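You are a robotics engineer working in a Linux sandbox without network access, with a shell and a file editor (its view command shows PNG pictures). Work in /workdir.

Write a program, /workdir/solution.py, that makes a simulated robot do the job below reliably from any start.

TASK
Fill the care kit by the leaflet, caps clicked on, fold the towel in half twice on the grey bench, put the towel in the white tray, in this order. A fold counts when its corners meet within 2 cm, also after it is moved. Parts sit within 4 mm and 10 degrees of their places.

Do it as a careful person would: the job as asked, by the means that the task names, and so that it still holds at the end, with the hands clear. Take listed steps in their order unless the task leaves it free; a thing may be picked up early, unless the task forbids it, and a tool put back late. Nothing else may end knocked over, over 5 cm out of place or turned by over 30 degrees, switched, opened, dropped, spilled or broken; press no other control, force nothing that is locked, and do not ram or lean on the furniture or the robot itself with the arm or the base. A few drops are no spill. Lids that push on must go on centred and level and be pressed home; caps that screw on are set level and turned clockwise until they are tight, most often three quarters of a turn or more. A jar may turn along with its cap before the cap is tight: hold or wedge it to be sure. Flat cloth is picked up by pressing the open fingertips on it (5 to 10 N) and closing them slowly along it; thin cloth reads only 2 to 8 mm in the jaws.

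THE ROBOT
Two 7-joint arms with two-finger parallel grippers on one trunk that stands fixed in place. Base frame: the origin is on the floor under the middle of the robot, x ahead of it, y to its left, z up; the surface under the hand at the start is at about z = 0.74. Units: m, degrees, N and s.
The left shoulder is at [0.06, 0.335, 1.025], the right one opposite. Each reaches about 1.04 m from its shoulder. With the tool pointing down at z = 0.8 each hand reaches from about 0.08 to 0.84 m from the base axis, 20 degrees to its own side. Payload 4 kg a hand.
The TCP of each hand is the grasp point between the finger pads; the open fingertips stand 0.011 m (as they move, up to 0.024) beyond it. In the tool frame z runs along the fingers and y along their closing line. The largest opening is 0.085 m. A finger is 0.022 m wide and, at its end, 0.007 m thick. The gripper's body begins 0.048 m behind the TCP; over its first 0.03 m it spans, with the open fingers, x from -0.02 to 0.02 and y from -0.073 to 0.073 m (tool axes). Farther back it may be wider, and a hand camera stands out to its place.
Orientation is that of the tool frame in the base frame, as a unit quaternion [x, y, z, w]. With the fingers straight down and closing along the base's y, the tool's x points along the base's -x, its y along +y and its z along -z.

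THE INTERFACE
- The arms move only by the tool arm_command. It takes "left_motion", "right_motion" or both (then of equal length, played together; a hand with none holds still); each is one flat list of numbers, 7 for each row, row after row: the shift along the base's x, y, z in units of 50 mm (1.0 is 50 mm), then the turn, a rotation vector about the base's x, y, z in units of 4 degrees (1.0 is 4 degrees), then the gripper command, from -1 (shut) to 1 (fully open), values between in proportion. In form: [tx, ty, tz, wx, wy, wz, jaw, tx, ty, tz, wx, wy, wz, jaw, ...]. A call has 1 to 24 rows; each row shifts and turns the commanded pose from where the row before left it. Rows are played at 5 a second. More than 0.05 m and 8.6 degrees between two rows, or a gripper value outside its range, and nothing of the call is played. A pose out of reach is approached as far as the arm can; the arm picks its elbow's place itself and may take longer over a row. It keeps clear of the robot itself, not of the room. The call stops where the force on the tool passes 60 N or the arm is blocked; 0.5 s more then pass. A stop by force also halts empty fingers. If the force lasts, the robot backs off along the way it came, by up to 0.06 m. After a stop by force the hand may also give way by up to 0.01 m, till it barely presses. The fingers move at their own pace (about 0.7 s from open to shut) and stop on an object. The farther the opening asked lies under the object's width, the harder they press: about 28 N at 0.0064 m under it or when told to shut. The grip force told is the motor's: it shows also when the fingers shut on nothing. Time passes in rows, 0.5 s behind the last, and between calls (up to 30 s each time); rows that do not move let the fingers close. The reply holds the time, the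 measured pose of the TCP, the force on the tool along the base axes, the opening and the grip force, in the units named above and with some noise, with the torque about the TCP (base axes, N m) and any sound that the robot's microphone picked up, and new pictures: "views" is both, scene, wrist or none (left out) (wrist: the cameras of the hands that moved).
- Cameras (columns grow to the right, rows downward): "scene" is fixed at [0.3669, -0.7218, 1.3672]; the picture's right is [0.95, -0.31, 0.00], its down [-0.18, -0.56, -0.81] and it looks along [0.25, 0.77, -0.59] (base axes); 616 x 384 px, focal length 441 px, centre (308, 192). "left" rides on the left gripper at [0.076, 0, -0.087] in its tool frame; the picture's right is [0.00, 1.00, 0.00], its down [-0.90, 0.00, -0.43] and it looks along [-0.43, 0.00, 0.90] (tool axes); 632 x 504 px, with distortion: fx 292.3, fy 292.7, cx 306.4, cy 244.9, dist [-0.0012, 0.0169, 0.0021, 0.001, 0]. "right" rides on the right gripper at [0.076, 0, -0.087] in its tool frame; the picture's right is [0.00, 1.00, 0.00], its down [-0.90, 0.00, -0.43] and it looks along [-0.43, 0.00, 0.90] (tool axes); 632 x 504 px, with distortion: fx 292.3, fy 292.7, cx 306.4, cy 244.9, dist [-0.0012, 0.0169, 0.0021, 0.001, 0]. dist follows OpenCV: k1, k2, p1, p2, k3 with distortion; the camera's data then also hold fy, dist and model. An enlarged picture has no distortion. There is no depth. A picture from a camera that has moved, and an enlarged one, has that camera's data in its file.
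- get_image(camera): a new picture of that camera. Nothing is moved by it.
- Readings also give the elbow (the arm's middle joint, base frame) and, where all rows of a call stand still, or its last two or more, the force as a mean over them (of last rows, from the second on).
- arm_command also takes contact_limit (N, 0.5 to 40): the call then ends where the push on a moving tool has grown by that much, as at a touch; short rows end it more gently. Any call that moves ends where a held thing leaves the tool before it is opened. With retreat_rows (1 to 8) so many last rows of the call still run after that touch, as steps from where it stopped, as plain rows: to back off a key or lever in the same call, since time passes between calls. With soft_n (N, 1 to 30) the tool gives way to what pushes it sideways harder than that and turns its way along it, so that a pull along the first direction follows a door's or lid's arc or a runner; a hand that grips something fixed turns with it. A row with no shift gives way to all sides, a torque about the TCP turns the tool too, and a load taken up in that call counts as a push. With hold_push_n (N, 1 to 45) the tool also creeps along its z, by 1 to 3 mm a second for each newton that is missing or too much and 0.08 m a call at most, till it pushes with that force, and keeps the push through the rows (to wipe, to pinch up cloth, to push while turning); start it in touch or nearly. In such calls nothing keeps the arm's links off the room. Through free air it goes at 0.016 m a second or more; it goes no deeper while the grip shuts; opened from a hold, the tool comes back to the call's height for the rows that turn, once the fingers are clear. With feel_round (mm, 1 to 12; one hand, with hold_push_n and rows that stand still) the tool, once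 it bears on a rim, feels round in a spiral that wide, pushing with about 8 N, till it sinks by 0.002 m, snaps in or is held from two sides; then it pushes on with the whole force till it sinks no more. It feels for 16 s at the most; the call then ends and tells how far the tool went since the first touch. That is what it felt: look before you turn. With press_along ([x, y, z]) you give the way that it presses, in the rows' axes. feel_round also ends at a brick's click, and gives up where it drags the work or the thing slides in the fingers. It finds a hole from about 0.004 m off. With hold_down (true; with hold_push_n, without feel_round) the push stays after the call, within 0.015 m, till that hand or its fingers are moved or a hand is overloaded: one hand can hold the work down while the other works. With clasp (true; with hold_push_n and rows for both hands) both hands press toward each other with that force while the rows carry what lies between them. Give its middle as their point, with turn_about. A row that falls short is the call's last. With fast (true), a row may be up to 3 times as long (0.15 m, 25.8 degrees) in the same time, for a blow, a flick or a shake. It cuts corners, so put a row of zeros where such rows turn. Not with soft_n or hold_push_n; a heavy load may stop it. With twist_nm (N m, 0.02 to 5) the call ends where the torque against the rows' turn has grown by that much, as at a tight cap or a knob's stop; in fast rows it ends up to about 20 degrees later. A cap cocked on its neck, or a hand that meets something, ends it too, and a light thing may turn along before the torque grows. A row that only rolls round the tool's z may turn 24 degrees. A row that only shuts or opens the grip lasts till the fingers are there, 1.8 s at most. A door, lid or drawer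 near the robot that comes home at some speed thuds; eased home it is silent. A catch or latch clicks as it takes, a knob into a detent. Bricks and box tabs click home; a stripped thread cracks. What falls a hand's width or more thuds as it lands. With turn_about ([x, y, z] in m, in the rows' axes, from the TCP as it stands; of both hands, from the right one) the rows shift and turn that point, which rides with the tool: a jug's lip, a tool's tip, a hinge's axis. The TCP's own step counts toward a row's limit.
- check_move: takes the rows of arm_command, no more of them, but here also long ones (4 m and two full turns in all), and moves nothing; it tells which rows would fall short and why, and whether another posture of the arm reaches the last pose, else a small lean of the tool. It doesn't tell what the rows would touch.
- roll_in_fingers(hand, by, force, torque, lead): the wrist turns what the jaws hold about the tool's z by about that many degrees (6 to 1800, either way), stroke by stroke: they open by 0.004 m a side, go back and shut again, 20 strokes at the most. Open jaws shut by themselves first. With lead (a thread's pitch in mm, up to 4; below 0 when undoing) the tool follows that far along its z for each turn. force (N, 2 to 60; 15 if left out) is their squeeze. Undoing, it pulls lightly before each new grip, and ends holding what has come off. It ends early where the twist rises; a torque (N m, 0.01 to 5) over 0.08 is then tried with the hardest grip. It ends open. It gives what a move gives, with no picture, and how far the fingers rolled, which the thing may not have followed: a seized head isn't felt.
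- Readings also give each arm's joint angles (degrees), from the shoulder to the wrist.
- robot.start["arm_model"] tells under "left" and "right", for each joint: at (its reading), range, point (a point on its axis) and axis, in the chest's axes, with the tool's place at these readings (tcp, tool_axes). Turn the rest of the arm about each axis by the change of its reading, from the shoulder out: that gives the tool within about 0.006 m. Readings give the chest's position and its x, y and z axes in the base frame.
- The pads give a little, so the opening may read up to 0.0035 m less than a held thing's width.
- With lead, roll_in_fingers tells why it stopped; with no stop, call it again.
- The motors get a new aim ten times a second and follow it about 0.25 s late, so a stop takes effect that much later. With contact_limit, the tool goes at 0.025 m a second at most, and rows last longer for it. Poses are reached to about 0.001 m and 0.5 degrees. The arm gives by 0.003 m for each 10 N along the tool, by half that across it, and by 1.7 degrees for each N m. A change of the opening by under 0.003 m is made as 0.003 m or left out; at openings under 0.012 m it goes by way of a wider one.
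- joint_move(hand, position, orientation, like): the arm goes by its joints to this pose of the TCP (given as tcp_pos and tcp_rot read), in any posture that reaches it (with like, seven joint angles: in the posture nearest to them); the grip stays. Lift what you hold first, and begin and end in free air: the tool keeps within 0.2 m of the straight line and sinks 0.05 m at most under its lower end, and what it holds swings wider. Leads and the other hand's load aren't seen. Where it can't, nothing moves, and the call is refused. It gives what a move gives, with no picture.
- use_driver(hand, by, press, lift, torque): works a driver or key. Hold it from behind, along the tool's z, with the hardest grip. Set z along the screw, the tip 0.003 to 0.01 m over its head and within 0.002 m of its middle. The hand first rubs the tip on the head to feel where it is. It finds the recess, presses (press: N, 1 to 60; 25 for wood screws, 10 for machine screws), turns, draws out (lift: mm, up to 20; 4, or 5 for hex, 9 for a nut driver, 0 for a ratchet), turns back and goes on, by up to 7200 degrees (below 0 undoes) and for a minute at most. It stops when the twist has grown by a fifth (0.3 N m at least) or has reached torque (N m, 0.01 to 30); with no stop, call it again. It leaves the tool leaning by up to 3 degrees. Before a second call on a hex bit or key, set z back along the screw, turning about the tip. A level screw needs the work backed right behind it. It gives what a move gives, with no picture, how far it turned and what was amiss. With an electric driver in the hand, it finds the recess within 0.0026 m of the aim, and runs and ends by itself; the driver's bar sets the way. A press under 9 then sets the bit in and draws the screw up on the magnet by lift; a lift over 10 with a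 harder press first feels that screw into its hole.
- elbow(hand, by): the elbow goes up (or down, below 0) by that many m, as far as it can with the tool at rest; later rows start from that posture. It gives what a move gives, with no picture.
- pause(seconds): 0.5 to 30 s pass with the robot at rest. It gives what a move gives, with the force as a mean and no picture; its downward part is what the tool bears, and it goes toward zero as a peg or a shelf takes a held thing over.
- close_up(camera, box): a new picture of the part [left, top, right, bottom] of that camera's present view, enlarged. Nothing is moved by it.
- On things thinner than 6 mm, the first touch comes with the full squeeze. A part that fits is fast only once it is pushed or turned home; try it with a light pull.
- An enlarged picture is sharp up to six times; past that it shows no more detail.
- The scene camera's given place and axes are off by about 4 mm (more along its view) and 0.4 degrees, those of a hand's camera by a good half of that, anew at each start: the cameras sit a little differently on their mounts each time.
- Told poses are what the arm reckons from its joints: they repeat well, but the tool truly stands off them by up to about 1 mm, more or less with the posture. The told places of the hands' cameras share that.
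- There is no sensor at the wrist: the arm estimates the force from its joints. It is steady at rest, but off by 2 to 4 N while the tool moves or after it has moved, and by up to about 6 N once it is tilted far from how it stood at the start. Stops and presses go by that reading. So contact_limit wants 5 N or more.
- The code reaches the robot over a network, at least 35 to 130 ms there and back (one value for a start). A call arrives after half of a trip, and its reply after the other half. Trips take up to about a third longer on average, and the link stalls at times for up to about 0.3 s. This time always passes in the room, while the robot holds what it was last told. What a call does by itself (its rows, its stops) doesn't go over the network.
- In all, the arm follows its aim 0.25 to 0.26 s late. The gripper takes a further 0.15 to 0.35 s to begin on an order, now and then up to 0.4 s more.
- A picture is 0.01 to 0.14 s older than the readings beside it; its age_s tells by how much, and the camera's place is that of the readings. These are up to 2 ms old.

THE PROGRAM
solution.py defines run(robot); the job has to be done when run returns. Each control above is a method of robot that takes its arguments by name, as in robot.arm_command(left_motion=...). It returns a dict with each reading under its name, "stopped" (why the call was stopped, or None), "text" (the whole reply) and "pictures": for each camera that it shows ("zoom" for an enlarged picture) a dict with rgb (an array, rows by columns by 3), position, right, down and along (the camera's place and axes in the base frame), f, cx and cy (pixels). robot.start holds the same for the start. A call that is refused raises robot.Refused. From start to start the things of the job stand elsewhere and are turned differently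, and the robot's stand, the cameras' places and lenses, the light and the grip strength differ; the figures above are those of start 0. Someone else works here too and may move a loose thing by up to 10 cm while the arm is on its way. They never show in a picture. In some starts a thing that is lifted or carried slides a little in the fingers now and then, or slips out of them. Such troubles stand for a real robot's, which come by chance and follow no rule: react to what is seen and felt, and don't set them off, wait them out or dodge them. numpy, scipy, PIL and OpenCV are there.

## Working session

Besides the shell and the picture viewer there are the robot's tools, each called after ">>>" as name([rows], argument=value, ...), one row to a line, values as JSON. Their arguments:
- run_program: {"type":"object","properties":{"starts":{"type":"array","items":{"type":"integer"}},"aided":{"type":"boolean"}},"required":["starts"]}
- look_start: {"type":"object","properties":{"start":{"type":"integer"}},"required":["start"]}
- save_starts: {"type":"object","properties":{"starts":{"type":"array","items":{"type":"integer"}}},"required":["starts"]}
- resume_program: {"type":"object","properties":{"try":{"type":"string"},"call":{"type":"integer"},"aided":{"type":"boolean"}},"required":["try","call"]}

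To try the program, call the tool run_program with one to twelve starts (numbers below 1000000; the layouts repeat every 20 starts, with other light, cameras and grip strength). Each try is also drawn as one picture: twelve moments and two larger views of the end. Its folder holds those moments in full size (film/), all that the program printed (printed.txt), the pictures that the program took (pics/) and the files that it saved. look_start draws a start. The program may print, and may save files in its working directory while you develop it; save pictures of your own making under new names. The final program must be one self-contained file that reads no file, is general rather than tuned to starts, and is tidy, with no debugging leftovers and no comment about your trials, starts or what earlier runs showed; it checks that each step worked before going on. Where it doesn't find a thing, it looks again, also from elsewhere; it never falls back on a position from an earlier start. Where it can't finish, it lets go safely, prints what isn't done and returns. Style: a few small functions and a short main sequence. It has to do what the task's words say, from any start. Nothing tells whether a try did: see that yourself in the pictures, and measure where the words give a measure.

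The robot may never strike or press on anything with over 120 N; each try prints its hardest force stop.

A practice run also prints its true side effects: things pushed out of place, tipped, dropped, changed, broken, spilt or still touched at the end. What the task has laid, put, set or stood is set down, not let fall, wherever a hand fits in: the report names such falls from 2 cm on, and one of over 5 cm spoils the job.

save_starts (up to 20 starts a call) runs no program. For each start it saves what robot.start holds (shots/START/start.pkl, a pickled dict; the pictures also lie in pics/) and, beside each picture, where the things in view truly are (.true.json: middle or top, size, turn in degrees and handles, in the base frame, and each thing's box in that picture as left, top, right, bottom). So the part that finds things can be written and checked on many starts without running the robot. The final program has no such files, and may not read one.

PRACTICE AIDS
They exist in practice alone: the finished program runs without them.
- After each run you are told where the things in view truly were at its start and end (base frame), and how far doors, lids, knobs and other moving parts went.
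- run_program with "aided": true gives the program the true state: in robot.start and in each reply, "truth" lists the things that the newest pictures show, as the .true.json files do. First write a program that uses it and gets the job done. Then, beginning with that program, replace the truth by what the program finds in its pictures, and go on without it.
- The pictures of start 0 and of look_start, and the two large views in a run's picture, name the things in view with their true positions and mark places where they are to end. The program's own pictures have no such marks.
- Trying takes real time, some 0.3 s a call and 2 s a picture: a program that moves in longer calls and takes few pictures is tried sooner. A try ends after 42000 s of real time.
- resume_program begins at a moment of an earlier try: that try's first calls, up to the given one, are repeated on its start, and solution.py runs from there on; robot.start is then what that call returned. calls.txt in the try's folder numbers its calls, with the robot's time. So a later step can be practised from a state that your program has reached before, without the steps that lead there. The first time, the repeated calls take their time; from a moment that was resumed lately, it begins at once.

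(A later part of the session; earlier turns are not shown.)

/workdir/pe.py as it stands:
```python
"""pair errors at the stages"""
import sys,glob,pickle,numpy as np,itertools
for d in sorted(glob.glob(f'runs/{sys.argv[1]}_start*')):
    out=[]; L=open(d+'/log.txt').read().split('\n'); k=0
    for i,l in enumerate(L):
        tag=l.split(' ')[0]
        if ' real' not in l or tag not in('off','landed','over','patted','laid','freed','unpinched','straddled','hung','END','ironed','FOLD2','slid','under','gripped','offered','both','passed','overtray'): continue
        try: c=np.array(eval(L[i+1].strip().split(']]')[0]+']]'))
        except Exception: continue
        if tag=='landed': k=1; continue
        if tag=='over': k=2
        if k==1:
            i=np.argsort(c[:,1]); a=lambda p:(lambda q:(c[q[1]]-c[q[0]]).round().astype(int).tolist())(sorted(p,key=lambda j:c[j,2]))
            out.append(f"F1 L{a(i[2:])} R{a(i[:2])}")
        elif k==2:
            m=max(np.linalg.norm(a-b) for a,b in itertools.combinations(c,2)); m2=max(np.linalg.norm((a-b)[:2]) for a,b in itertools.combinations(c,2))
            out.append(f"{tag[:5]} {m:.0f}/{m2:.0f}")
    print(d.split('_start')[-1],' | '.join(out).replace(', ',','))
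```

>>> run_program(starts=[344,345,346,347,348,349,350,351,352,353,354,355], aided=true)

```text
start 344: the program ran to its end; ended at 501 s after 222 calls; force stops 0; side effects: none; picture: runs/078_start344/film.png
truly, at the start (base frame, m): white tray middle [0.471, -0.333, 0.751], turned -21.0 degrees; lens mist bottle middle [0.528, -0.351, 0.781], turned -21.0 degrees; black dust blower middle [0.421, -0.312, 0.79], turned -21.0 degrees; anti-fog dropper middle [0.394, -0.366, 0.774], turned -21.0 degrees; seal grease pot middle [0.45, -0.387, 0.761], turned -21.0 degrees; purple lens brush middle [0.506, -0.409, 0.773], turned -21.0 degrees; yellow swab tube middle [0.479, -0.332, 0.775], turned -21.0 degrees; blue mist cap middle [0.368, -0.416, 0.756], turned -21.0 degrees; green dropper cap middle [0.493, -0.464, 0.754], turned -21.0 degrees; orange grease lid middle [0.412, -0.433, 0.749], turned -21.0 degrees; purple brush cap middle [0.456, -0.449, 0.757], turned -21.0 degrees; towel middle [0.496, 0.055, 0.766], its own corners [[0.594, 0.018, 0.742], [0.575, 0.106, 0.741], [0.416, 0.062, 0.742], [0.464, -0.017, 0.741]], 29% lying open; grey bench top [0.698, -0.286, 0.74], turned 90.0 degrees; white tray top [0.451, -0.384, 0.744], turned -21.0 degrees; care kit leaflet middle [0.824, -0.148, 0.873], turned -85.0 degrees
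truly, at the end (base frame, m): white tray middle [0.471, -0.333, 0.751], turned -21.0 degrees; lens mist bottle middle [0.528, -0.351, 0.781], turned -21.0 degrees; black dust blower middle [0.421, -0.312, 0.79], turned -21.0 degrees; anti-fog dropper middle [0.394, -0.366, 0.774], turned -21.0 degrees; seal grease pot middle [0.45, -0.387, 0.761], turned -21.0 degrees; purple lens brush middle [0.506, -0.409, 0.773], turned -21.0 degrees; yellow swab tube middle [0.479, -0.332, 0.775], turned -21.0 degrees; blue mist cap middle [0.368, -0.416, 0.756], turned -21.0 degrees; green dropper cap middle [0.493, -0.464, 0.754], turned -21.0 degrees; orange grease lid middle [0.412, -0.433, 0.749], turned -21.0 degrees; purple brush cap middle [0.456, -0.449, 0.757], turned -21.0 degrees; towel middle [0.459, 0.152, 0.746], its own corners [[0.385, 0.089, 0.743], [0.393, 0.076, 0.742], [0.39, 0.078, 0.743], [0.39, 0.087, 0.741]], 27% lying open; grey bench top [0.698, -0.286, 0.74], turned 90.0 degrees; white tray top [0.451, -0.384, 0.744], turned -21.0 degrees; teal t-shirt middle [0.707, -0.806, 0.772], its own corners (two of the hem, then the upper outer ends) [[0.693, -0.721, 0.742], [0.711, -0.798, 0.741], [0.609, -0.854, 0.741], [0.781, -0.749, 0.741]], the middle of its top edge [0.679, -0.896, 0.742], 21% lying open

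start 345: the program ran to its end; ended at 571 s after 246 calls; force stops 0; side effects: none; picture: runs/078_start345/film.png
truly, at the start (base frame, m): white tray middle [0.418, -0.404, 0.751], turned 83.0 degrees; lens mist bottle middle [0.421, -0.344, 0.781], turned 83.0 degrees; black dust blower middle [0.41, -0.458, 0.79], turned 83.0 degrees; anti-fog dropper middle [0.469, -0.471, 0.774], turned 83.0 degrees; seal grease pot middle [0.476, -0.411, 0.761], turned 83.0 degrees; purple lens brush middle [0.483, -0.352, 0.773], turned 83.0 degrees; yellow swab tube middle [0.415, -0.397, 0.775], turned 83.0 degrees; blue mist cap middle [0.524, -0.483, 0.756], turned 83.0 degrees; green dropper cap middle [0.54, -0.35, 0.754], turned 83.0 degrees; orange grease lid middle [0.529, -0.437, 0.749], turned 83.0 degrees; purple brush cap middle [0.535, -0.39, 0.757], turned 83.0 degrees; towel middle [0.478, 0.033, 0.767], its own corners [[0.577, -0.004, 0.742], [0.542, 0.095, 0.741], [0.397, 0.036, 0.742], [0.442, -0.038, 0.741]], 28% lying open; grey bench top [0.598, -0.336, 0.74], turned 90.0 degrees; white tray top [0.473, -0.411, 0.744], turned 83.0 degrees; teal t-shirt middle [0.608, -0.856, 0.772], its own corners (two of the hem, then the upper outer ends) [[0.593, -0.77, 0.742], [0.612, -0.847, 0.741], [0.509, -0.904, 0.741], [0.682, -0.799, 0.741]], the middle of its top edge [0.58, -0.946, 0.742], 21% lying open; care kit leaflet middle [0.724, -0.221, 0.873], turned -96.0 degrees
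truly, at the end (base frame, m): white tray middle [0.418, -0.404, 0.751], turned 83.0 degrees; lens mist bottle middle [0.421, -0.344, 0.781], turned 83.0 degrees; black dust blower middle [0.41, -0.458, 0.79], turned 83.0 degrees; anti-fog dropper middle [0.469, -0.471, 0.774], turned 83.0 degrees; seal grease pot middle [0.476, -0.411, 0.761], turned 83.0 degrees; purple lens brush middle [0.483, -0.352, 0.773], turned 83.0 degrees; yellow swab tube middle [0.415, -0.397, 0.775], turned 83.0 degrees; blue mist cap middle [0.524, -0.483, 0.756], turned 83.0 degrees; green dropper cap middle [0.54, -0.35, 0.754], turned 83.0 degrees; orange grease lid middle [0.529, -0.437, 0.749], turned 83.0 degrees; purple brush cap middle [0.535, -0.39, 0.757], turned 83.0 degrees; towel middle [0.398, 0.103, 0.746], its own corners [[0.333, 0.028, 0.743], [0.327, 0.035, 0.745], [0.331, 0.026, 0.744], [0.323, 0.037, 0.741]], 27% lying open; grey bench top [0.598, -0.336, 0.74], turned 90.0 degrees; white tray top [0.473, -0.411, 0.744], turned 83.0 degrees; teal t-shirt middle [0.608, -0.856, 0.772], its own corners (two of the hem, then the upper outer ends) [[0.593, -0.77, 0.742], [0.612, -0.847, 0.741], [0.509, -0.904, 0.741], [0.682, -0.799, 0.741]], the middle of its top edge [0.58, -0.946, 0.742], 21% lying open

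start 346: the program ran to its end; ended at 507 s after 232 calls; force stops 0; side effects: none; picture: runs/078_start346/film.png
truly, at the start (base frame, m): white tray middle [0.565, -0.218, 0.751], turned -14.0 degrees; lens mist bottle middle [0.624, -0.229, 0.781], turned -14.0 degrees; black dust blower middle [0.513, -0.203, 0.79], turned -14.0 degrees; anti-fog dropper middle [0.493, -0.259, 0.774], turned -14.0 degrees; seal grease pot middle [0.551, -0.274, 0.761], turned -14.0 degrees; purple lens brush middle [0.609, -0.289, 0.773], turned -14.0 degrees; yellow swab tube middle [0.573, -0.216, 0.775], turned -14.0 degrees; blue mist cap middle [0.473, -0.312, 0.756], turned -14.0 degrees; green dropper cap middle [0.603, -0.345, 0.754], turned -14.0 degrees; orange grease lid middle [0.519, -0.324, 0.749], turned -14.0 degrees; purple brush cap middle [0.564, -0.335, 0.757], turned -14.0 degrees; towel middle [0.511, 0.222, 0.769], its own corners [[0.609, 0.171, 0.744], [0.582, 0.27, 0.741], [0.433, 0.236, 0.742], [0.469, 0.169, 0.741]], 29% lying open; grey bench top [0.748, -0.186, 0.74], turned 90.0 degrees; white tray top [0.552, -0.271, 0.744], turned -14.0 degrees
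truly, at the end (base frame, m): white tray middle [0.565, -0.218, 0.751], turned -14.0 degrees; lens mist bottle middle [0.624, -0.229, 0.781], turned -14.0 degrees; black dust blower middle [0.513, -0.203, 0.79], turned -14.0 degrees; anti-fog dropper middle [0.493, -0.259, 0.774], turned -14.0 degrees; seal grease pot middle [0.551, -0.274, 0.761], turned -14.0 degrees; purple lens brush middle [0.609, -0.289, 0.773], turned -14.0 degrees; yellow swab tube middle [0.573, -0.216, 0.775], turned -14.0 degrees; blue mist cap middle [0.473, -0.312, 0.756], turned -14.0 degrees; green dropper cap middle [0.603, -0.345, 0.754], turned -14.0 degrees; orange grease lid middle [0.519, -0.324, 0.749], turned -14.0 degrees; purple brush cap middle [0.564, -0.335, 0.757], turned -14.0 degrees; towel middle [0.57, 0.248, 0.744], its own corners [[0.449, 0.084, 0.753], [0.415, 0.373, 0.741], [0.689, 0.392, 0.753], [0.632, 0.123, 0.743]], 81% lying open; grey bench top [0.748, -0.186, 0.74], turned 90.0 degrees; white tray top [0.552, -0.271, 0.744], turned -14.0 degrees

start 347: the program ran to its end; ended at 480 s after 220 calls; force stops 0; side effects: none; picture: runs/078_start347/film.png
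truly, at the start (base frame, m): white tray middle [0.628, -0.425, 0.751], turned 75.0 degrees; lens mist bottle middle [0.639, -0.366, 0.781], turned 75.0 degrees; black dust blower middle [0.613, -0.477, 0.79], turned 75.0 degrees; anti-fog dropper middle [0.669, -0.497, 0.774], turned 75.0 degrees; seal grease pot middle [0.684, -0.439, 0.761], turned 75.0 degrees; purple lens brush middle [0.699, -0.381, 0.773], turned 75.0 degrees; yellow swab tube middle [0.626, -0.417, 0.775], turned 75.0 degrees; blue mist cap middle [0.722, -0.517, 0.756], turned 75.0 degrees; green dropper cap middle [0.756, -0.388, 0.754], turned 75.0 degrees; orange grease lid middle [0.734, -0.472, 0.749], turned 75.0 degrees; purple brush cap middle [0.746, -0.426, 0.757], turned 75.0 degrees; towel middle [0.546, 0.017, 0.77], its own corners [[0.637, -0.041, 0.745], [0.622, 0.064, 0.741], [0.468, 0.04, 0.742], [0.494, -0.046, 0.741]], 28% lying open; grey bench top [0.798, -0.386, 0.74], turned 90.0 degrees; white tray top [0.681, -0.439, 0.744], turned 75.0 degrees
truly, at the end (base frame, m): white tray middle [0.628, -0.425, 0.751], turned 75.0 degrees; lens mist bottle middle [0.639, -0.366, 0.781], turned 75.0 degrees; black dust blower middle [0.613, -0.477, 0.79], turned 75.0 degrees; purple lens brush middle [0.699, -0.381, 0.773], turned 75.0 degrees; green dropper cap middle [0.756, -0.388, 0.754], turned 75.0 degrees; orange grease lid middle [0.734, -0.472, 0.749], turned 75.0 degrees; purple brush cap middle [0.746, -0.426, 0.757], turned 75.0 degrees; towel middle [0.531, 0.064, 0.747], its own corners [[0.467, -0.01, 0.741], [0.457, 0.0, 0.741], [0.472, -0.012, 0.754], [0.466, -0.007, 0.746]], 26% lying open; grey bench top [0.798, -0.386, 0.74], turned 90.0 degrees

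start 348: the program ran to its end; ended at 267 s after 110 calls; force stops 0; side effects: dry towel on the floor; picture: runs/078_start348/film.png
truly, at the start (base frame, m): white tray middle [0.346, -0.428, 0.751], turned -10.0 degrees; lens mist bottle middle [0.406, -0.434, 0.781], turned -10.0 degrees; black dust blower middle [0.293, -0.417, 0.79], turned -10.0 degrees; anti-fog dropper middle [0.277, -0.475, 0.774], turned -10.0 degrees; seal grease pot middle [0.336, -0.485, 0.761], turned -10.0 degrees; purple lens brush middle [0.395, -0.495, 0.773], turned -10.0 degrees; yellow swab tube middle [0.353, -0.425, 0.775], turned -10.0 degrees; blue mist cap middle [0.261, -0.529, 0.756], turned -10.0 degrees; green dropper cap middle [0.393, -0.552, 0.754], turned -10.0 degrees; orange grease lid middle [0.308, -0.537, 0.749], turned -10.0 degrees; purple brush cap middle [0.354, -0.545, 0.757], turned -10.0 degrees; towel middle [0.402, 0.022, 0.769], its own corners [[0.505, -0.005, 0.744], [0.477, 0.084, 0.741], [0.321, 0.021, 0.742], [0.375, -0.054, 0.741]], 29% lying open; grey bench top [0.598, -0.336, 0.74], turned 90.0 degrees; white tray top [0.336, -0.482, 0.744], turned -10.0 degrees; teal t-shirt middle [0.608, -0.856, 0.772], its own corners (two of the hem, then the upper outer ends) [[0.593, -0.77, 0.742], [0.612, -0.847, 0.741], [0.509, -0.904, 0.741], [0.682, -0.799, 0.741]], the middle of its top edge [0.58, -0.946, 0.742], 21% lying open; care kit leaflet middle [0.722, -0.206, 0.873], turned -85.0 degrees
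truly, at the end (base frame, m): white tray middle [0.346, -0.428, 0.751], turned -10.0 degrees; lens mist bottle middle [0.406, -0.434, 0.781], turned -10.0 degrees; black dust blower middle [0.293, -0.417, 0.79], turned -10.0 degrees; anti-fog dropper middle [0.277, -0.475, 0.774], turned -10.0 degrees; seal grease pot middle [0.336, -0.485, 0.761], turned -10.0 degrees; purple lens brush middle [0.395, -0.495, 0.773], turned -10.0 degrees; yellow swab tube middle [0.353, -0.425, 0.775], turned -10.0 degrees; blue mist cap middle [0.261, -0.529, 0.756], turned -10.0 degrees; green dropper cap middle [0.393, -0.552, 0.754], turned -10.0 degrees; orange grease lid middle [0.308, -0.537, 0.749], turned -10.0 degrees; purple brush cap middle [0.354, -0.545, 0.757], turned -10.0 degrees; towel middle [0.548, 0.356, 0.021], its own corners [[0.498, 0.361, 0.004], [0.693, 0.374, 0.008], [0.575, 0.432, 0.026], [0.449, 0.366, 0.003]], 23% lying open; grey bench top [0.598, -0.336, 0.74], turned 90.0 degrees; white tray top [0.336, -0.482, 0.744], turned -10.0 degrees; care kit leaflet middle [0.722, -0.206, 0.873], turned -85.0 degrees

start 349: the program ran to its end; ended at 468 s after 203 calls; force stops 0; side effects: none; picture: runs/078_start349/film.png
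truly, at the start (base frame, m): white tray middle [0.533, -0.183, 0.751], turned -176.0 degrees; lens mist bottle middle [0.473, -0.191, 0.781], turned -176.0 degrees; black dust blower middle [0.587, -0.181, 0.79], turned -176.0 degrees; anti-fog dropper middle [0.589, -0.121, 0.774], turned -176.0 degrees; seal grease pot middle [0.529, -0.125, 0.761], turned -176.0 degrees; purple lens brush middle [0.47, -0.129, 0.773], turned -176.0 degrees; yellow swab tube middle [0.526, -0.187, 0.775], turned -176.0 degrees; blue mist cap middle [0.592, -0.065, 0.756], turned -176.0 degrees; green dropper cap middle [0.458, -0.073, 0.754], turned -176.0 degrees; orange grease lid middle [0.545, -0.068, 0.749], turned -176.0 degrees; purple brush cap middle [0.498, -0.071, 0.757], turned -176.0 degrees; towel middle [0.571, 0.153, 0.77], its own corners [[0.656, 0.087, 0.745], [0.645, 0.192, 0.741], [0.492, 0.176, 0.742], [0.519, 0.091, 0.741]], 28% lying open; grey bench top [0.748, -0.236, 0.74], turned 90.0 degrees; white tray top [0.53, -0.128, 0.744], turned -176.0 degrees
truly, at the end (base frame, m): white tray middle [0.533, -0.183, 0.751], turned -176.0 degrees; lens mist bottle middle [0.473, -0.191, 0.781], turned -176.0 degrees; black dust blower middle [0.587, -0.181, 0.79], turned -176.0 degrees; anti-fog dropper middle [0.589, -0.121, 0.774], turned -176.0 degrees; seal grease pot middle [0.529, -0.125, 0.761], turned -176.0 degrees; purple lens brush middle [0.47, -0.129, 0.773], turned -176.0 degrees; yellow swab tube middle [0.526, -0.187, 0.775], turned -176.0 degrees; blue mist cap middle [0.592, -0.065, 0.756], turned -176.0 degrees; green dropper cap middle [0.458, -0.073, 0.754], turned -176.0 degrees; orange grease lid middle [0.545, -0.068, 0.749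], turned -176.0 degrees; purple brush cap middle [0.498, -0.071, 0.757], turned -176.0 degrees; towel middle [0.488, 0.204, 0.746], its own corners [[0.419, 0.137, 0.742], [0.421, 0.13, 0.746], [0.417, 0.132, 0.746], [0.416, 0.139, 0.741]], 27% lying open; white tray top [0.53, -0.128, 0.744], turned -176.0 degrees; teal t-shirt middle [0.758, -0.756, 0.772], its own corners (two of the hem, then the upper outer ends) [[0.743, -0.67, 0.742], [0.761, -0.747, 0.741], [0.659, -0.804, 0.741], [0.832, -0.699, 0.741]], the middle of its top edge [0.73, -0.845, 0.742], 21% lying open

start 350: the program ran to its end; ended at 559 s after 250 calls; force stops 0; side effects: none; picture: runs/078_start350/film.png
truly, at the start (base frame, m): white tray middle [0.36, -0.478, 0.751], turned 17.0 degrees; lens mist bottle middle [0.416, -0.456, 0.781], turned 17.0 degrees; black dust blower middle [0.308, -0.492, 0.79], turned 17.0 degrees; anti-fog dropper middle [0.32, -0.551, 0.774], turned 17.0 degrees; seal grease pot middle [0.377, -0.533, 0.761], turned 17.0 degrees; purple lens brush middle [0.435, -0.516, 0.773], turned 17.0 degrees; yellow swab tube middle [0.366, -0.472, 0.775], turned 17.0 degrees; blue mist cap middle [0.33, -0.606, 0.756], turned 17.0 degrees; green dropper cap middle [0.459, -0.567, 0.754], turned 17.0 degrees; orange grease lid middle [0.375, -0.592, 0.749], turned 17.0 degrees; purple brush cap middle [0.42, -0.579, 0.757], turned 17.0 degrees; towel middle [0.396, -0.045, 0.769], its own corners [[0.502, -0.065, 0.744], [0.443, 0.029, 0.741], [0.315, -0.055, 0.741], [0.375, -0.122, 0.741]], 28% lying open; grey bench top [0.598, -0.386, 0.74], turned 90.0 degrees; white tray top [0.376, -0.53, 0.744], turned 17.0 degrees; care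 kit leaflet middle [0.721, -0.253, 0.873], turned -98.0 degrees
truly, at the end (base frame, m): white tray middle [0.36, -0.478, 0.751], turned 17.0 degrees; lens mist bottle middle [0.416, -0.456, 0.781], turned 17.0 degrees; black dust blower middle [0.308, -0.492, 0.79], turned 17.0 degrees; anti-fog dropper middle [0.32, -0.551, 0.774], turned 17.0 degrees; seal grease pot middle [0.377, -0.533, 0.761], turned 17.0 degrees; purple lens brush middle [0.435, -0.516, 0.773], turned 17.0 degrees; yellow swab tube middle [0.366, -0.472, 0.775], turned 17.0 degrees; blue mist cap middle [0.33, -0.606, 0.756], turned 17.0 degrees; green dropper cap middle [0.459, -0.567, 0.754], turned 17.0 degrees; orange grease lid middle [0.375, -0.592, 0.749], turned 17.0 degrees; purple brush cap middle [0.42, -0.579, 0.757], turned 17.0 degrees; towel middle [0.442, 0.083, 0.742], its own corners [[0.29, -0.068, 0.747], [0.293, 0.225, 0.741], [0.592, 0.221, 0.745], [0.532, -0.063, 0.751]], 93% lying open; grey bench top [0.598, -0.386, 0.74], turned 90.0 degrees; white tray top [0.376, -0.53, 0.744], turned 17.0 degrees; care kit leaflet middle [0.721, -0.253, 0.873], turned -98.0 degrees

start 351: the program ran to its end; ended at 567 s after 247 calls; force stops 0; side effects: none; picture: runs/078_start351/film.png
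truly, at the start (base frame, m): white tray middle [0.417, -0.382, 0.751], turned 165.0 degrees; lens mist bottle middle [0.358, -0.371, 0.781], turned 165.0 degrees; black dust blower middle [0.469, -0.398, 0.79], turned 165.0 degrees; anti-fog dropper middle [0.49, -0.342, 0.774], turned 165.0 degrees; seal grease pot middle [0.432, -0.326, 0.761], turned 165.0 degrees; purple lens brush middle [0.374, -0.311, 0.773], turned 165.0 degrees; yellow swab tube middle [0.409, -0.384, 0.775], turned 165.0 degrees; blue mist cap middle [0.51, -0.289, 0.756], turned 165.0 degrees; green dropper cap middle [0.381, -0.255, 0.754], turned 165.0 degrees; orange grease lid middle [0.465, -0.277, 0.749], turned 165.0 degrees; purple brush cap middle [0.42, -0.265, 0.757], turned 165.0 degrees; towel middle [0.366, 0.024, 0.766], its own corners [[0.445, -0.044, 0.741], [0.458, 0.054, 0.741], [0.29, 0.058, 0.741], [0.308, -0.03, 0.741]], 28% lying open; grey bench top [0.598, -0.386, 0.74], turned 90.0 degrees; white tray top [0.431, -0.329, 0.744], turned 165.0 degrees; care kit leaflet middle [0.726, -0.322, 0.873], turned -86.0 degrees
truly, at the end (base frame, m): white tray middle [0.417, -0.382, 0.751], turned 165.0 degrees; lens mist bottle middle [0.358, -0.371, 0.781], turned 165.0 degrees; black dust blower middle [0.469, -0.398, 0.79], turned 165.0 degrees; anti-fog dropper middle [0.49, -0.342, 0.774], turned 165.0 degrees; seal grease pot middle [0.432, -0.326, 0.761], turned 165.0 degrees; purple lens brush middle [0.374, -0.311, 0.773], turned 165.0 degrees; yellow swab tube middle [0.409, -0.384, 0.775], turned 165.0 degrees; blue mist cap middle [0.51, -0.289, 0.756], turned 165.0 degrees; green dropper cap middle [0.381, -0.255, 0.754], turned 165.0 degrees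; orange grease lid middle [0.465, -0.277, 0.749], turned 165.0 degrees; purple brush cap middle [0.42, -0.265, 0.757], turned 165.0 degrees; towel middle [0.391, 0.06, 0.747], its own corners [[0.319, -0.013, 0.743], [0.323, -0.016, 0.746], [0.333, -0.02, 0.745], [0.321, -0.001, 0.741]], 27% lying open; grey bench top [0.598, -0.386, 0.74], turned 90.0 degrees; white tray top [0.431, -0.329, 0.744], turned 165.0 degrees; care kit leaflet middle [0.726, -0.322, 0.873], turned -86.0 degrees; teal t-shirt middle [0.608, -0.906, 0.772], its own corners (two of the hem, then the upper outer ends) [[0.593, -0.82, 0.742], [0.612, -0.897, 0.741], [0.509, -0.954, 0.741], [0.682, -0.849, 0.741]], the middle of its top edge [0.58, -0.996, 0.742], 21% lying open

start 352: the program ran to its end; ended at 593 s after 263 calls; force stops 0; side effects: none; picture: runs/078_start352/film.png
truly, at the start (base frame, m): white tray middle [0.419, -0.351, 0.751], turned -99.0 degrees; lens mist bottle middle [0.414, -0.411, 0.781], turned -99.0 degrees; black dust blower middle [0.43, -0.298, 0.79], turned -99.0 degrees; anti-fog dropper middle [0.371, -0.282, 0.774], turned -99.0 degrees; seal grease pot middle [0.362, -0.342, 0.761], turned -99.0 degrees; purple lens brush middle [0.352, -0.401, 0.773], turned -99.0 degrees; yellow swab tube middle [0.422, -0.358, 0.775], turned -99.0 degrees; blue mist cap middle [0.317, -0.268, 0.756], turned -99.0 degrees; green dropper cap middle [0.296, -0.4, 0.754], turned -99.0 degrees; orange grease lid middle [0.31, -0.314, 0.749], turned -99.0 degrees; purple brush cap middle [0.302, -0.361, 0.757], turned -99.0 degrees; towel middle [0.463, 0.112, 0.769], its own corners [[0.533, 0.032, 0.743], [0.544, 0.137, 0.741], [0.391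, 0.149, 0.742], [0.4, 0.061, 0.741]], 28% lying open; grey bench top [0.598, -0.336, 0.74], turned 90.0 degrees; white tray top [0.365, -0.342, 0.744], turned -99.0 degrees; care kit leaflet middle [0.721, -0.206, 0.873], turned -85.0 degrees
truly, at the end (base frame, m): white tray middle [0.419, -0.351, 0.751], turned -99.0 degrees; lens mist bottle middle [0.414, -0.411, 0.781], turned -99.0 degrees; black dust blower middle [0.43, -0.298, 0.79], turned -99.0 degrees; anti-fog dropper middle [0.371, -0.282, 0.774], turned -99.0 degrees; seal grease pot middle [0.362, -0.342, 0.761], turned -99.0 degrees; purple lens brush middle [0.352, -0.401, 0.773], turned -99.0 degrees; yellow swab tube middle [0.422, -0.358, 0.775], turned -99.0 degrees; blue mist cap middle [0.317, -0.268, 0.756], turned -99.0 degrees; green dropper cap middle [0.296, -0.4, 0.754], turned -99.0 degrees; orange grease lid middle [0.31, -0.314, 0.749], turned -99.0 degrees; purple brush cap middle [0.302, -0.361, 0.757], turned -99.0 degrees; towel middle [0.387, 0.106, 0.746], its own corners [[0.319, 0.034, 0.742], [0.329, 0.05, 0.749], [0.315, 0.035, 0.75], [0.317, 0.038, 0.742]], 27% lying open; grey bench top [0.598, -0.336, 0.74], turned 90.0 degrees; white tray top [0.365, -0.342, 0.744], turned -99.0 degrees; teal t-shirt middle [0.608, -0.856, 0.772], its own corners (two of the hem, then the upper outer ends) [[0.593, -0.77, 0.742], [0.612, -0.847, 0.741], [0.509, -0.904, 0.741], [0.682, -0.799, 0.741]], the middle of its top edge [0.58, -0.946, 0.742], 21% lying open

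start 353: the program ran to its end; ended at 518 s after 239 calls; force stops 0; side effects: none; picture: runs/078_start353/film.png
truly, at the start (base frame, m): white tray middle [0.503, -0.4, 0.751], turned -90.0 degrees; lens mist bottle middle [0.507, -0.46, 0.781], turned -90.0 degrees; black dust blower middle [0.505, -0.346, 0.79], turned -90.0 degrees; anti-fog dropper middle [0.445, -0.34, 0.774], turned -90.0 degrees; seal grease pot middle [0.445, -0.4, 0.761], turned -90.0 degrees; purple lens brush middle [0.445, -0.46, 0.773], turned -90.0 degrees; yellow swab tube middle [0.507, -0.407, 0.775], turned -90.0 degrees; blue mist cap middle [0.389, -0.334, 0.756], turned -90.0 degrees; green dropper cap middle [0.389, -0.468, 0.754], turned -90.0 degrees; orange grease lid middle [0.389, -0.381, 0.749], turned -90.0 degrees; purple brush cap middle [0.389, -0.428, 0.757], turned -90.0 degrees; towel middle [0.531, 0.025, 0.768], its own corners [[0.625, -0.023, 0.744], [0.596, 0.074, 0.741], [0.448, 0.035, 0.741], [0.487, -0.046, 0.741]], 29% lying open; grey bench top [0.698, -0.336, 0.74], turned 90.0 degrees; white tray top [0.448, -0.4, 0.744], turned -90.0 degrees
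truly, at the end (base frame, m): white tray middle [0.503, -0.4, 0.751], turned -90.0 degrees; lens mist bottle middle [0.507, -0.46, 0.781], turned -90.0 degrees; black dust blower middle [0.505, -0.346, 0.79], turned -90.0 degrees; anti-fog dropper middle [0.445, -0.34, 0.774], turned -90.0 degrees; seal grease pot middle [0.445, -0.4, 0.761], turned -90.0 degrees; purple lens brush middle [0.445, -0.46, 0.773], turned -90.0 degrees; yellow swab tube middle [0.507, -0.407, 0.775], turned -90.0 degrees; blue mist cap middle [0.389, -0.334, 0.756], turned -90.0 degrees; green dropper cap middle [0.389, -0.468, 0.754], turned -90.0 degrees; orange grease lid middle [0.389, -0.381, 0.749], turned -90.0 degrees; purple brush cap middle [0.389, -0.428, 0.757], turned -90.0 degrees; towel middle [0.558, 0.139, 0.742], its own corners [[0.684, -0.021, 0.741], [0.72, 0.263, 0.749], [0.425, 0.293, 0.744], [0.408, 0.0, 0.741]], 97% lying open; grey bench top [0.698, -0.336, 0.74], turned 90.0 degrees; white tray top [0.448, -0.4, 0.744], turned -90.0 degrees; care kit leaflet middle [0.825, -0.217, 0.873], turned -85.0 degrees

start 354: the program ran to its end; ended at 446 s after 193 calls; force stops 0; side effects: none; picture: runs/078_start354/film.png
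truly, at the start (base frame, m): white tray middle [0.515, -0.288, 0.751], turned 178.0 degrees; lens mist bottle middle [0.455, -0.29, 0.781], turned 178.0 degrees; black dust blower middle [0.569, -0.291, 0.79], turned 178.0 degrees; anti-fog dropper middle [0.577, -0.232, 0.774], turned 178.0 degrees; seal grease pot middle [0.517, -0.23, 0.761], turned 178.0 degrees; purple lens brush middle [0.457, -0.228, 0.773], turned 178.0 degrees; yellow swab tube middle [0.508, -0.292, 0.775], turned 178.0 degrees; blue mist cap middle [0.584, -0.176, 0.756], turned 178.0 degrees; green dropper cap middle [0.45, -0.172, 0.754], turned 178.0 degrees; orange grease lid middle [0.537, -0.174, 0.749], turned 178.0 degrees; purple brush cap middle [0.49, -0.173, 0.757], turned 178.0 degrees; towel middle [0.496, 0.072, 0.771], its own corners [[0.602, 0.046, 0.741], [0.551, 0.141, 0.741], [0.421, 0.068, 0.742], [0.473, 0.018, 0.741]], 29% lying open; grey bench top [0.698, -0.286, 0.74], turned 90.0 degrees; white tray top [0.517, -0.233, 0.744], turned 178.0 degrees; care kit leaflet middle [0.827, -0.171, 0.873], turned -87.0 degrees
truly, at the end (base frame, m): white tray middle [0.515, -0.288, 0.751], turned 178.0 degrees; lens mist bottle middle [0.455, -0.29, 0.781], turned 178.0 degrees; black dust blower middle [0.569, -0.291, 0.79], turned 178.0 degrees; anti-fog dropper middle [0.577, -0.232, 0.774], turned 178.0 degrees; seal grease pot middle [0.517, -0.23, 0.761], turned 178.0 degrees; purple lens brush middle [0.457, -0.228, 0.773], turned 178.0 degrees; yellow swab tube middle [0.508, -0.292, 0.775], turned 178.0 degrees; blue mist cap middle [0.584, -0.176, 0.756], turned 178.0 degrees; green dropper cap middle [0.45, -0.172, 0.754], turned 178.0 degrees;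 orange grease lid middle [0.537, -0.174, 0.749], turned 178.0 degrees; purple brush cap middle [0.49, -0.173, 0.757], turned 178.0 degrees; towel middle [0.453, 0.156, 0.746], its own corners [[0.38, 0.088, 0.746], [0.386, 0.081, 0.747], [0.382, 0.084, 0.748], [0.39, 0.087, 0.741]], 27% lying open; grey bench top [0.698, -0.286, 0.74], turned 90.0 degrees; white tray top [0.517, -0.233, 0.744], turned 178.0 degrees; teal t-shirt middle [0.708, -0.806, 0.772], its own corners (two of the hem, then the upper outer ends) [[0.693, -0.72, 0.742], [0.711, -0.797, 0.741], [0.609, -0.854, 0.741], [0.782, -0.749, 0.741]], the middle of its top edge [0.68, -0.895, 0.742], 21% lying open

start 355: the program ran to its end; ended at 475 s after 206 calls; force stops 0; side effects: none; picture: runs/078_start355/film.png
truly, at the start (base frame, m): white tray middle [0.511, -0.341, 0.751], turned -175.0 degrees; lens mist bottle middle [0.452, -0.35, 0.781], turned -175.0 degrees; black dust blower middle [0.565, -0.339, 0.79], turned -175.0 degrees; anti-fog dropper middle [0.566, -0.278, 0.774], turned -175.0 degrees; seal grease pot middle [0.506, -0.283, 0.761], turned -175.0 degrees; purple lens brush middle [0.446, -0.288, 0.773], turned -175.0 degrees; yellow swab tube middle [0.504, -0.346, 0.775], turned -175.0 degrees; blue mist cap middle [0.567, -0.222, 0.756], turned -175.0 degrees; green dropper cap middle [0.434, -0.233, 0.754], turned -175.0 degrees; orange grease lid middle [0.521, -0.226, 0.749], turned -175.0 degrees; purple brush cap middle [0.474, -0.23, 0.757], turned -175.0 degrees; towel middle [0.483, 0.056, 0.769], its own corners [[0.567, -0.013, 0.741], [0.558, 0.096, 0.741], [0.41, 0.082, 0.742], [0.431, 0.008, 0.741]], 29% lying open;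 grey bench top [0.648, -0.336, 0.74], turned 90.0 degrees; white tray top [0.506, -0.286, 0.744], turned -175.0 degrees; care kit leaflet middle [0.773, -0.239, 0.873], turned -85.0 degrees
truly, at the end (base frame, m): white tray middle [0.511, -0.341, 0.751], turned -175.0 degrees; lens mist bottle middle [0.452, -0.35, 0.781], turned -175.0 degrees; black dust blower middle [0.565, -0.339, 0.79], turned -175.0 degrees; anti-fog dropper middle [0.566, -0.278, 0.774], turned -175.0 degrees; seal grease pot middle [0.506, -0.283, 0.761], turned -175.0 degrees; purple lens brush middle [0.446, -0.288, 0.773], turned -175.0 degrees; yellow swab tube middle [0.504, -0.346, 0.775], turned -175.0 degrees; blue mist cap middle [0.567, -0.222, 0.756], turned -175.0 degrees; green dropper cap middle [0.434, -0.233, 0.754], turned -175.0 degrees; orange grease lid middle [0.521, -0.226, 0.749], turned -175.0 degrees; purple brush cap middle [0.474, -0.23, 0.757], turned -175.0 degrees; towel middle [0.438, 0.105, 0.747], its own corners [[0.366, 0.036, 0.748], [0.385, 0.045, 0.748], [0.369, 0.033, 0.747], [0.369, 0.038, 0.741]], 27% lying open; grey bench top [0.648, -0.336, 0.74], turned 90.0 degrees; white tray top [0.506, -0.286, 0.744], turned -175.0 degrees; teal t-shirt middle [0.657, -0.856, 0.772], its own corners (two of the hem, then the upper outer ends) [[0.643, -0.771, 0.742], [0.661, -0.848, 0.741], [0.559, -0.904, 0.741], [0.731, -0.799, 0.741]], the middle of its top edge [0.629, -0.946, 0.742], 21% lying open
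```

```bash
cd /workdir; python3 pe.py 078; for s in 346 348 350 353; do echo == $s; cut -c1-170 runs/078_start$s/printed.txt | head -60; done
```

```text
344 F1 L[1,0,2] R[-1,3,1] | F1 L[1,0,2] R[-1,3,1] | F1 L[1,0,2] R[-1,3,1] | F1 L[1,-1,2] R[-1,3,1] | F1 L[6,0,2] R[-1,3,1] | over 26/16 | off 16/16 | FOLD2 16/16 | patte 15/15
345 F1 L[4,10,1] R[8,-4,6] | F1 L[4,10,0] R[8,-4,6] | F1 L[-4,-10,4] R[8,-4,7] | F1 L[-3,-11,1] R[8,-4,7] | F1 L[3,10,2] R[8,-4,7] | over 27/15 | off 14/14 | FOLD2 14/14 | patte 14/14
346 
347 F1 L[11,9,0] R[11,-7,3] | F1 L[11,9,0] R[11,-7,3] | F1 L[-9,5,14] R[11,-8,3] | F1 L[-13,11,10] R[11,-8,3] | F1 L[-21,16,5] R[11,-8,3] | F1 L[-10,11,12] R[11,-7,3] | F1 L[-14,13,7] R[11,-7,3] | F1 L[-13,7,6] R[11,-7,3] | F1 L[-11,11,10] R[11,-7,3] | F1 L[-17,17,12] R[11,-7,3] | F1 L[-12,19,13] R[11,-7,3] | over 61/53 | off 33/21 | FOLD2 33/21 | patte 23/19
348 
349 F1 L[3,-3,3] R[4,-1,4] | F1 L[3,-2,2] R[4,-1,4] | F1 L[3,-2,4] R[4,-1,5] | F1 L[2,-4,2] R[4,-1,5] | F1 L[4,-3,7] R[4,-1,4] | over 25/11 | off 12/11 | FOLD2 12/11 | patte 11/10
350 
351 F1 L[9,9,2] R[10,-2,5] | F1 L[10,9,1] R[10,-2,5] | F1 L[-10,-4,11] R[10,-2,7] | F1 L[9,10,4] R[10,-2,5] | F1 L[10,10,2] R[10,-2,5] | over 38/21 | off 24/23 | FOLD2 24/23 | patte 23/22
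352 F1 L[10,-6,2] R[3,-1,1] | F1 L[12,-11,2] R[3,-1,1] | F1 L[11,-4,12] R[2,-2,1] | F1 L[11,-11,4] R[2,-2,1] | F1 L[11,-11,4] R[2,-2,1] | over 25/17 | off 18/18 | FOLD2 18/18 | patte 21/21
353 
354 F1 L[2,0,2] R[-7,2,8] | F1 L[3,1,1] R[-7,2,8] | F1 L[3,0,2] R[-7,3,8] | F1 L[3,-1,2] R[-7,3,8] | F1 L[5,-1,3] R[-7,3,8] | over 24/9 | off 11/9 | FOLD2 11/9 | patte 11/10
355 F1 L[11,-6,2] R[3,1,12] | F1 L[12,-13,2] R[3,1,12] | F1 L[12,-11,7] R[2,1,12] | F1 L[11,-13,3] R[2,1,12] | F1 L[11,-13,4] R[2,1,12] | over 25/18 | off 19/19 | FOLD2 19/19 | patte 21/21
== 346
== 348
== 350
== 353
```

```bash
cd /workdir; for s in 346 348 350 353; do echo == $s; cut -c1-200 runs/078_start$s/log.txt | grep -v "^   flank\|^    tip err" | head -150 > /tmp/l_$s.txt; wc -l /tmp/l_$s.txt; done; cat lg.py; python3 lg.py 078 348
```

```text
== 346
150 /tmp/l_346.txt
== 348
97 /tmp/l_348.txt
== 350
150 /tmp/l_350.txt
== 353
150 /tmp/l_353.txt
"""lg.py RUN START [from to]: compact towel log"""
import sys,re
L=open(f'runs/{sys.argv[1]}_start{sys.argv[2]}/log.txt').read().split('\n')
L=L[max([i for i,l in enumerate(L) if l.startswith('KIT done')],default=0):]
out=[];i=0;last=None
while i<len(L):
    l=L[i]
    if ' real' in l and i+1<len(L) and L[i+1].strip().startswith('[['):
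        tag=l.split(' t')[0].strip() if not l.startswith('look') else ' '.join(l.split()[:3]); t=re.search(r't(\d+)\.\d real',l).group(1)
        c=L[i+1].strip().split(']]')[0].replace(', ',',')+']]'; w=re.findall(r' w([\d.]+)',l)
        if c!=last or tag.startswith(('look','grip','right')): out.append(f'{tag} t{t} {c} w{w[0]},{w[1]}')
        last=c; i+=2; continue
    if not l.startswith(('option','   corner','   neat','untwist','   now','bench','  tray')): out.append(l.replace(', ',',').replace('.0,',',').replace('.0]',']')[:170])
    i+=1
a,b=(int(x) for x in sys.argv[3:5]) if len(sys.argv)>3 else (0,999)
print('\n'.join(out[a:b]))
KIT done 0.0
look area 0.0211 t24 [[505,-5,4],[477,84,1],[321,21,2],[375,-54,1]] w85.2,85.2
[([331,-66],100,0.21),([532,14],77,0.56),([478,66],122,0.01),([471,106],68,0.21),([365,94],114,0.05),([292,-5],111,0.27)]
pressed t31 [[514,-2,4],[481,81,2],[320,21,2],[375,-54,1]] w44.4,44.8
shut t35 [[501,-17,9],[477,76,5],[320,21,2],[374,-55,1]] w5.6,8.0
lifted t40 [[279,9,308],[311,62,289],[283,151,47],[251,-49,88]] w2.8,7.6
span 0.17
drawn t53 [[527,55,53],[544,153,23],[286,228,4],[294,10,1]] w2.8,2.4
look area 0.0604 t62 [[556,52,7],[541,131,1],[294,231,2],[302,9,1]] w85.2,84.0
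[([303,11],84,0.89),([579,40],123,0.03),([569,206],114,0.22),([295,232],90,0.99)]
pressed t78 [[556,52,7],[541,131,1],[295,238,1],[302,10,1]] w44.4,45.2
shut t81 [[558,53,7],[536,132,1],[302,232,22],[333,21,1]] w7.6,8.0
lifted t85 [[271,-64,69],[285,146,12],[291,187,295],[257,-8,276]] w3.6,2.4
span 0.092
drawn t96 [[324,-118,8],[264,168,1],[531,195,50],[499,-8,32]] w3.2,2.4
look area 0.0686 t105 [[329,-119,8],[267,166,1],[560,194,1],[499,-12,2]] w83.2,85.2
[([329,-118],77,0.62),([545,-37],114,0.23),([555,193],93,0.96),([265,164],83,0.75)]
PROVOKED P
pressed t112 [[329,-119,8],[267,166,1],[560,193,1],[499,-12,2]] w44.4,44.0
shut t116 [[329,-119,8],[285,136,1],[547,183,5],[499,-12,2]] w8.0,2.4
!! stopped in row 4 (left hand): the held thing left the tool; the commanded pose is now the measured one {'left': [0.503,0.149,0.805,186.412,-7.978,-0.897,0],'right': [0
SPOILT stopped in row 4 (left hand): the held thing left the tool; the commanded pose is now the measured one
look area 0.0636 t122 [[329,-119,8],[282,146,1],[550,192,1],[499,-12,2]] w85.2,85.2
[([330,-115],77,0.63),([546,-34],113,0.25),([545,193],65,0.06),([293,148],84,0.01),([274,133],90,0.13)]
pressed t131 [[330,-119,11],[271,150,1],[550,192,1],[499,-12,2]] w44.4,44.4
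shut t134 [[356,-110,17],[290,162,5],[553,191,1],[498,-13,2]] w10.0,7.6
lifted t139 [[258,-37,309],[271,234,298],[294,210,46],[306,-8,38]] w9.6,2.4
span 0.179
drawn t150 [[509,-42,63],[512,243,49],[296,272,2],[282,-21,2]] w8.0,2.4
look area 0.0820 t159 [[583,-37,2],[593,249,5],[300,272,3],[285,-20,2]] w85.2,83.6
[([286,-17],84,0.84),([582,-32],72,0.44),([594,251],81,0.72),([301,273],87,0.97)]
flank t175 [[479,-103,1],[571,176,5],[281,241,3],[347,-39,45]] w2.0,70.8
   flank [39,4,-24] 0.2
   tip err [0,4,-1]
rightgrip t188 [[479,-102,1],[570,175,5],[279,234,1],[339,-42,48]] w2.0,2.4
    right off [[-26,4,-28]] w 2.0
find t196 [[483,-102,1],[570,175,5],[280,238,3],[273,-11,40]] w85.2,2.0
slid t203 [[502,-16,1],[598,257,5],[312,331,2],[310,52,41]] w85.2,2.0
   edge 0.0 overhang 0.021 0.021
under t213 [[502,-16,1],[598,257,5],[312,330,6],[310,52,41]] w79.2,2.0
gripped t217 [[502,-16,1],[598,257,5],[313,330,4],[310,52,41]] w2.0,2.0
    left off [[-29,-3,-18]] w 2.0
held t220 [[504,-16,1],[595,260,5],[314,326,54],[310,51,59]] w2.0,2.4
lifted t224 [[306,-12,52],[322,275,61],[282,260,352],[287,1,351]] w2.0,2.0
!! stopped in row 8 (right hand): the held thing left the tool; the commanded pose is now the measured one {'left': [0.283,0.339,1.074,260,-8,-55,0],'right': [0.285,-0.06
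span 0.314
drawn t236 [[527,356,-351],[577,365,-225],[571,300,31],[473,342,-210]] w2.0,0.8
off t245 [[498,361,-736],[693,374,-732],[575,432,-714],[449,366,-737]] w17.6,17.6
Not done: fold the towel twice,put the towel in the tray (the towel was not found on the bench).
```

```bash
cd /workdir; python3 lg.py 078 346 | cut -c1-150; grep -n "left the tool" runs/078_*/log.txt | cut -c1-140
```

```text
KIT done 0.0
look area 0.0226 t21 [[609,171,4],[582,270,1],[433,236,2],[469,169,1]] w85.2,85.2
[([424,143],93,0.79),([605,144],123,0.06),([641,177],80,0.7),([588,308],59,0.02),([476,296],82,0.08),([397,215],107,0.4)]
pressed t31 [[626,181,1],[584,269,1],[433,236,2],[469,169,1]] w44.4,44.4
shut t34 [[598,177,10],[566,257,1],[433,236,2],[469,169,1]] w6.0,9.3
lifted t39 [[425,174,306],[438,251,297],[429,338,58],[474,123,112]] w3.3,8.7
span 0.175
drawn t52 [[619,163,60],[635,324,44],[388,386,2],[426,101,1]] w3.3,8.4
look area 0.0689 t60 [[646,137,2],[642,315,1],[383,387,2],[426,102,1]] w85.2,85.2
[([429,102],82,0.51),([658,142],120,0.06),([651,360],97,0.26),([384,387],91,0.98)]
flank t75 [[630,61,1],[614,258,1],[370,344,1],[479,85,54]] w2.1,71.1
   flank [23,5,-17] 0.1
   tip err [-3,5,-3]
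rightgrip t83 [[630,61,1],[614,258,1],[370,344,1],[478,84,54]] w2.1,1.5
    right off [[-23,10,-29]] w 1.5
find t91 [[635,62,1],[614,258,1],[372,347,2],[416,100,35]] w85.2,1.5
slid t99 [[600,148,1],[612,334,1],[397,480,0],[399,197,34]] w85.2,1.5
   edge -0.002 overhang 0.02 0.02
under t109 [[600,148,1],[612,334,1],[397,479,8],[399,198,34]] w79.2,1.5
gripped t114 [[600,148,1],[612,334,1],[398,481,7],[399,198,34]] w2.1,1.5
    left off [[-30,0,-19]] w 2.1
held t116 [[601,148,1],[611,335,1],[398,479,54],[398,197,53]] w1.5,1.5
lifted t120 [[430,124,86],[437,400,72],[428,410,357],[422,160,358]] w1.5,1.5
span 0.238
drawn t130 [[422,112,11],[393,400,1],[668,405,45],[663,170,52]] w1.5,1.5
off t135 [[421,110,11],[396,399,1],[691,421,1],[705,141,10]] w18.3,18.3
look area 0.0849 t140 [[421,110,11],[396,399,1],[691,421,1],[705,141,10]] w85.2,85.2
[([419,108],74,0.49),([708,139],81,0.49),([690,422],91,0.98),([396,395],79,0.34)]
flank t155 [[448,76,63],[385,345,1],[671,361,1],[609,77,10]] w2.4,71.7
   flank [-8,-11,-8] 0.1
   tip err [1,4,-3]
rightgrip t163 [[452,74,59],[385,345,1],[671,361,1],[609,77,10]] w2.4,1.5
    right off [[-21,5,-26]] w 1.5
find t171 [[413,120,37],[385,345,1],[670,360,1],[612,78,11]] w85.2,1.5
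slid t179 [[402,193,37],[406,465,-8],[693,414,1],[597,143,11]] w85.2,1.5
find t180 [[402,193,37],[406,465,-7],[693,414,1],[597,143,11]] w85.2,1.5
   edge 0.0 overhang 0.012 0.012
PROVOKED L
Beginning anew: provoked
look area 0.0754 t194 [[385,184,8],[406,465,-7],[693,414,1],[597,143,11]] w85.2,85.2
[([601,143],84,0.38),([693,417],89,0.99),([382,185],72,0.39)]
pressed t201 [[385,184,8],[406,465,-7],[693,414,1],[598,143,11]] w44.7,44.1
shut t204 [[384,184,8],[412,466,-7],[665,398,6],[589,154,9]] w6.3,2.4
lifted t209 [[392,122,31],[410,397,45],[441,372,301],[443,121,315]] w2.7,2.4
span 0.179
drawn t219 [[369,119,7],[384,410,1],[631,384,59],[640,119,66]] w2.7,2.4
look area 0.0841 t227 [[372,121,7],[390,412,1],[682,386,1],[663,116,10]] w82.8,85.2
[([369,121],75,0.52),([664,114],77,0.19),([680,381],101,0.01),([387,407],83,0.25)]
flank t242 [[392,83,63],[370,360,1],[653,329,7],[554,63,10]] w2.4,71.1
   flank [-10,-10,-7] 0.0
   tip err [3,4,-2]
rightgrip t250 [[393,83,63],[370,360,1],[653,329,7],[554,63,10]] w2.4,1.5
    right off [[-26,1,-25]] w 1.5
find t257 [[359,137,39],[369,360,1],[652,329,7],[557,63,10]] w85.2,1.5
slid t265 [[397,197,40],[400,467,-10],[680,404,7],[564,147,10]] w85.2,1.5
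   edge -0.004 overhang 0.014 0.014
under t275 [[397,197,40],[407,470,4],[680,404,7],[564,147,10]] w79.2,1.5
gripped t280 [[397,197,40],[406,470,4],[680,405,6],[564,147,10]] w2.1,1.5
    left off [[-19,-10,-15]] w 2.1
held t282 [[397,196,58],[405,471,44],[680,407,6],[564,147,10]] w1.5,1.5
lifted t286 [[429,161,355],[417,415,345],[462,429,59],[444,145,62]] w1.5,1.5
span 0.246
drawn t296 [[666,166,50],[650,410,47],[393,430,3],[392,141,1]] w1.5,1.5
off t301 [[693,143,1],[684,426,11],[391,430,3],[393,141,1]] w17.7,18.3
look area 0.0859 t315 [[693,143,1],[684,426,11],[391,430,3],[393,141,1]] w85.2,85.2
[([395,142],80,0.28),([691,143],83,0.86),([690,432],83,0.6),([393,428],95,0.75)]
pressed t323 [[693,143,1],[684,426,11],[391,430,3],[394,141,1]] w44.4,44.7
shut t326 [[666,166,24],[681,421,10],[387,422,3],[421,153,1]] w2.4,2.7
lifted t332 [[411,133,308],[402,161,56],[406,415,72],[406,377,298]] w2.4,2.7
span 0.188
drawn t342 [[612,122,54],[402,135,1],[417,432,1],[599,387,52]] w2.4,2.7
look area 0.0736 t352 [[665,125,17],[403,145,1],[426,442,1],[616,392,2]] w83.1,85.2
[([406,144],84,0.45),([668,121],44,0.0),([655,416],101,0.63),([426,441],90,0.95)]
flank t368 [[521,88,17],[465,115,50],[416,392,1],[588,345,2]] w3.3,69.9
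flank t369 [[520,88,17],[465,115,50],[416,392,1],[588,345,2]] w3.3,69.9
   flank [12,-3,-28] 0.3
   tip err [-11,6,-10]
rightgrip t376 [[520,88,17],[459,115,53],[415,388,1],[587,344,2]] w3.3,2.1
    right off [[-13,9,-35]] w 2.1
find t384 [[516,84,12],[406,147,40],[413,406,2],[587,344,2]] w85.2,2.1
slid t391 [[574,151,15],[417,193,39],[400,470,0],[583,427,2]] w85.2,2.1
find t393 [[574,151,15],[417,193,40],[400,470,0],[583,427,2]] w85.2,2.1
   edge -0.005 overhang 0.01 0.01
under t402 [[574,151,15],[417,193,40],[401,469,7],[583,427,2]] w79.2,2.1
gripped t406 [[574,151,15],[417,193,40],[401,470,1],[582,426,2]] w1.5,2.1
    left off [[-31,-2,-7]] w 1.5
held t409 [[578,151,15],[417,192,57],[401,469,41],[579,426,2]] w1.5,2.1
lifted t413 [[470,129,70],[424,146,352],[417,405,350],[461,406,71]] w1.5,2.1
span 0.239
drawn t423 [[395,125,1],[656,156,55],[655,397,44],[397,414,1]] w1.5,2.1
off t428 [[433,72,1],[668,122,140],[733,355,1],[441,359,1]] w18.3,17.7
look area 0.0844 t434 [[429,71,1],[711,56,13],[741,338,2],[449,356,1]] w85.2,85.2
[([436,66],77,0.29),([714,50],80,0.36),([742,338],97,0.88),([452,356],74,0.13)]
pressed t442 [[429,71,1],[711,56,13],[741,338,2],[449,357,1]] w44.4,44.4
shut t445 [[428,77,1],[715,62,13],[717,319,29],[469,346,1]] w2.4,2.1
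lifted t451 [[495,111,55],[443,376,48],[439,378,322],[433,127,285]] w2.4,2.1
span 0.181
drawn t461 [[505,183,1],[380,353,1],[635,377,66],[623,126,41]] w2.4,2.1
look area 0.0668 t470 [[505,183,1],[381,353,1],[650,392,10],[618,113,3]] w83.7,85.2
[([663,106],91,0.92),([659,386],72,0.31),([382,351],78,0.4)]
pressed t479 [[505,183,1],[381,353,1],[650,392,10],[618,115,3]] w44.7,43.5
shut t482 [[516,182,1],[387,351,1],[634,378,24],[614,116,4]] w8.4,3.3
lifted t487 [[454,99,105],[449,373,81],[456,381,331],[408,128,303]] w8.4,2.7
span 0.172
drawn t498 [[443,86,13],[414,376,1],[646,383,87],[601,127,55]] w8.4,2.7
look area 0.0702 t507 [[449,84,13],[415,373,1],[689,392,13],[632,123,3]] w84.3,83.7
Not done: fold the towel twice,put the towel in the tray (dev time limit).

runs/078_start348/log.txt:43:!! stopped in row 4 (left hand): the held thing left the tool; the commanded pose is now the measured one {'lef
runs/078_start348/log.txt:44:SPOILT stopped in row 4 (left hand): the held thing left the tool; the commanded pose is now the measured one
runs/078_start348/log.txt:90:!! stopped in row 8 (right hand): the held thing left the tool; the commanded pose is now the measured one {'le
runs/078_start350/log.txt:125:!! stopped in row 4 (left hand): the held thing left the tool; the commanded pose is now the measured one {'le
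runs/078_start350/log.txt:126:SPOILT stopped in row 4 (left hand): the held thing left the tool; the commanded pose is now the measured one
```

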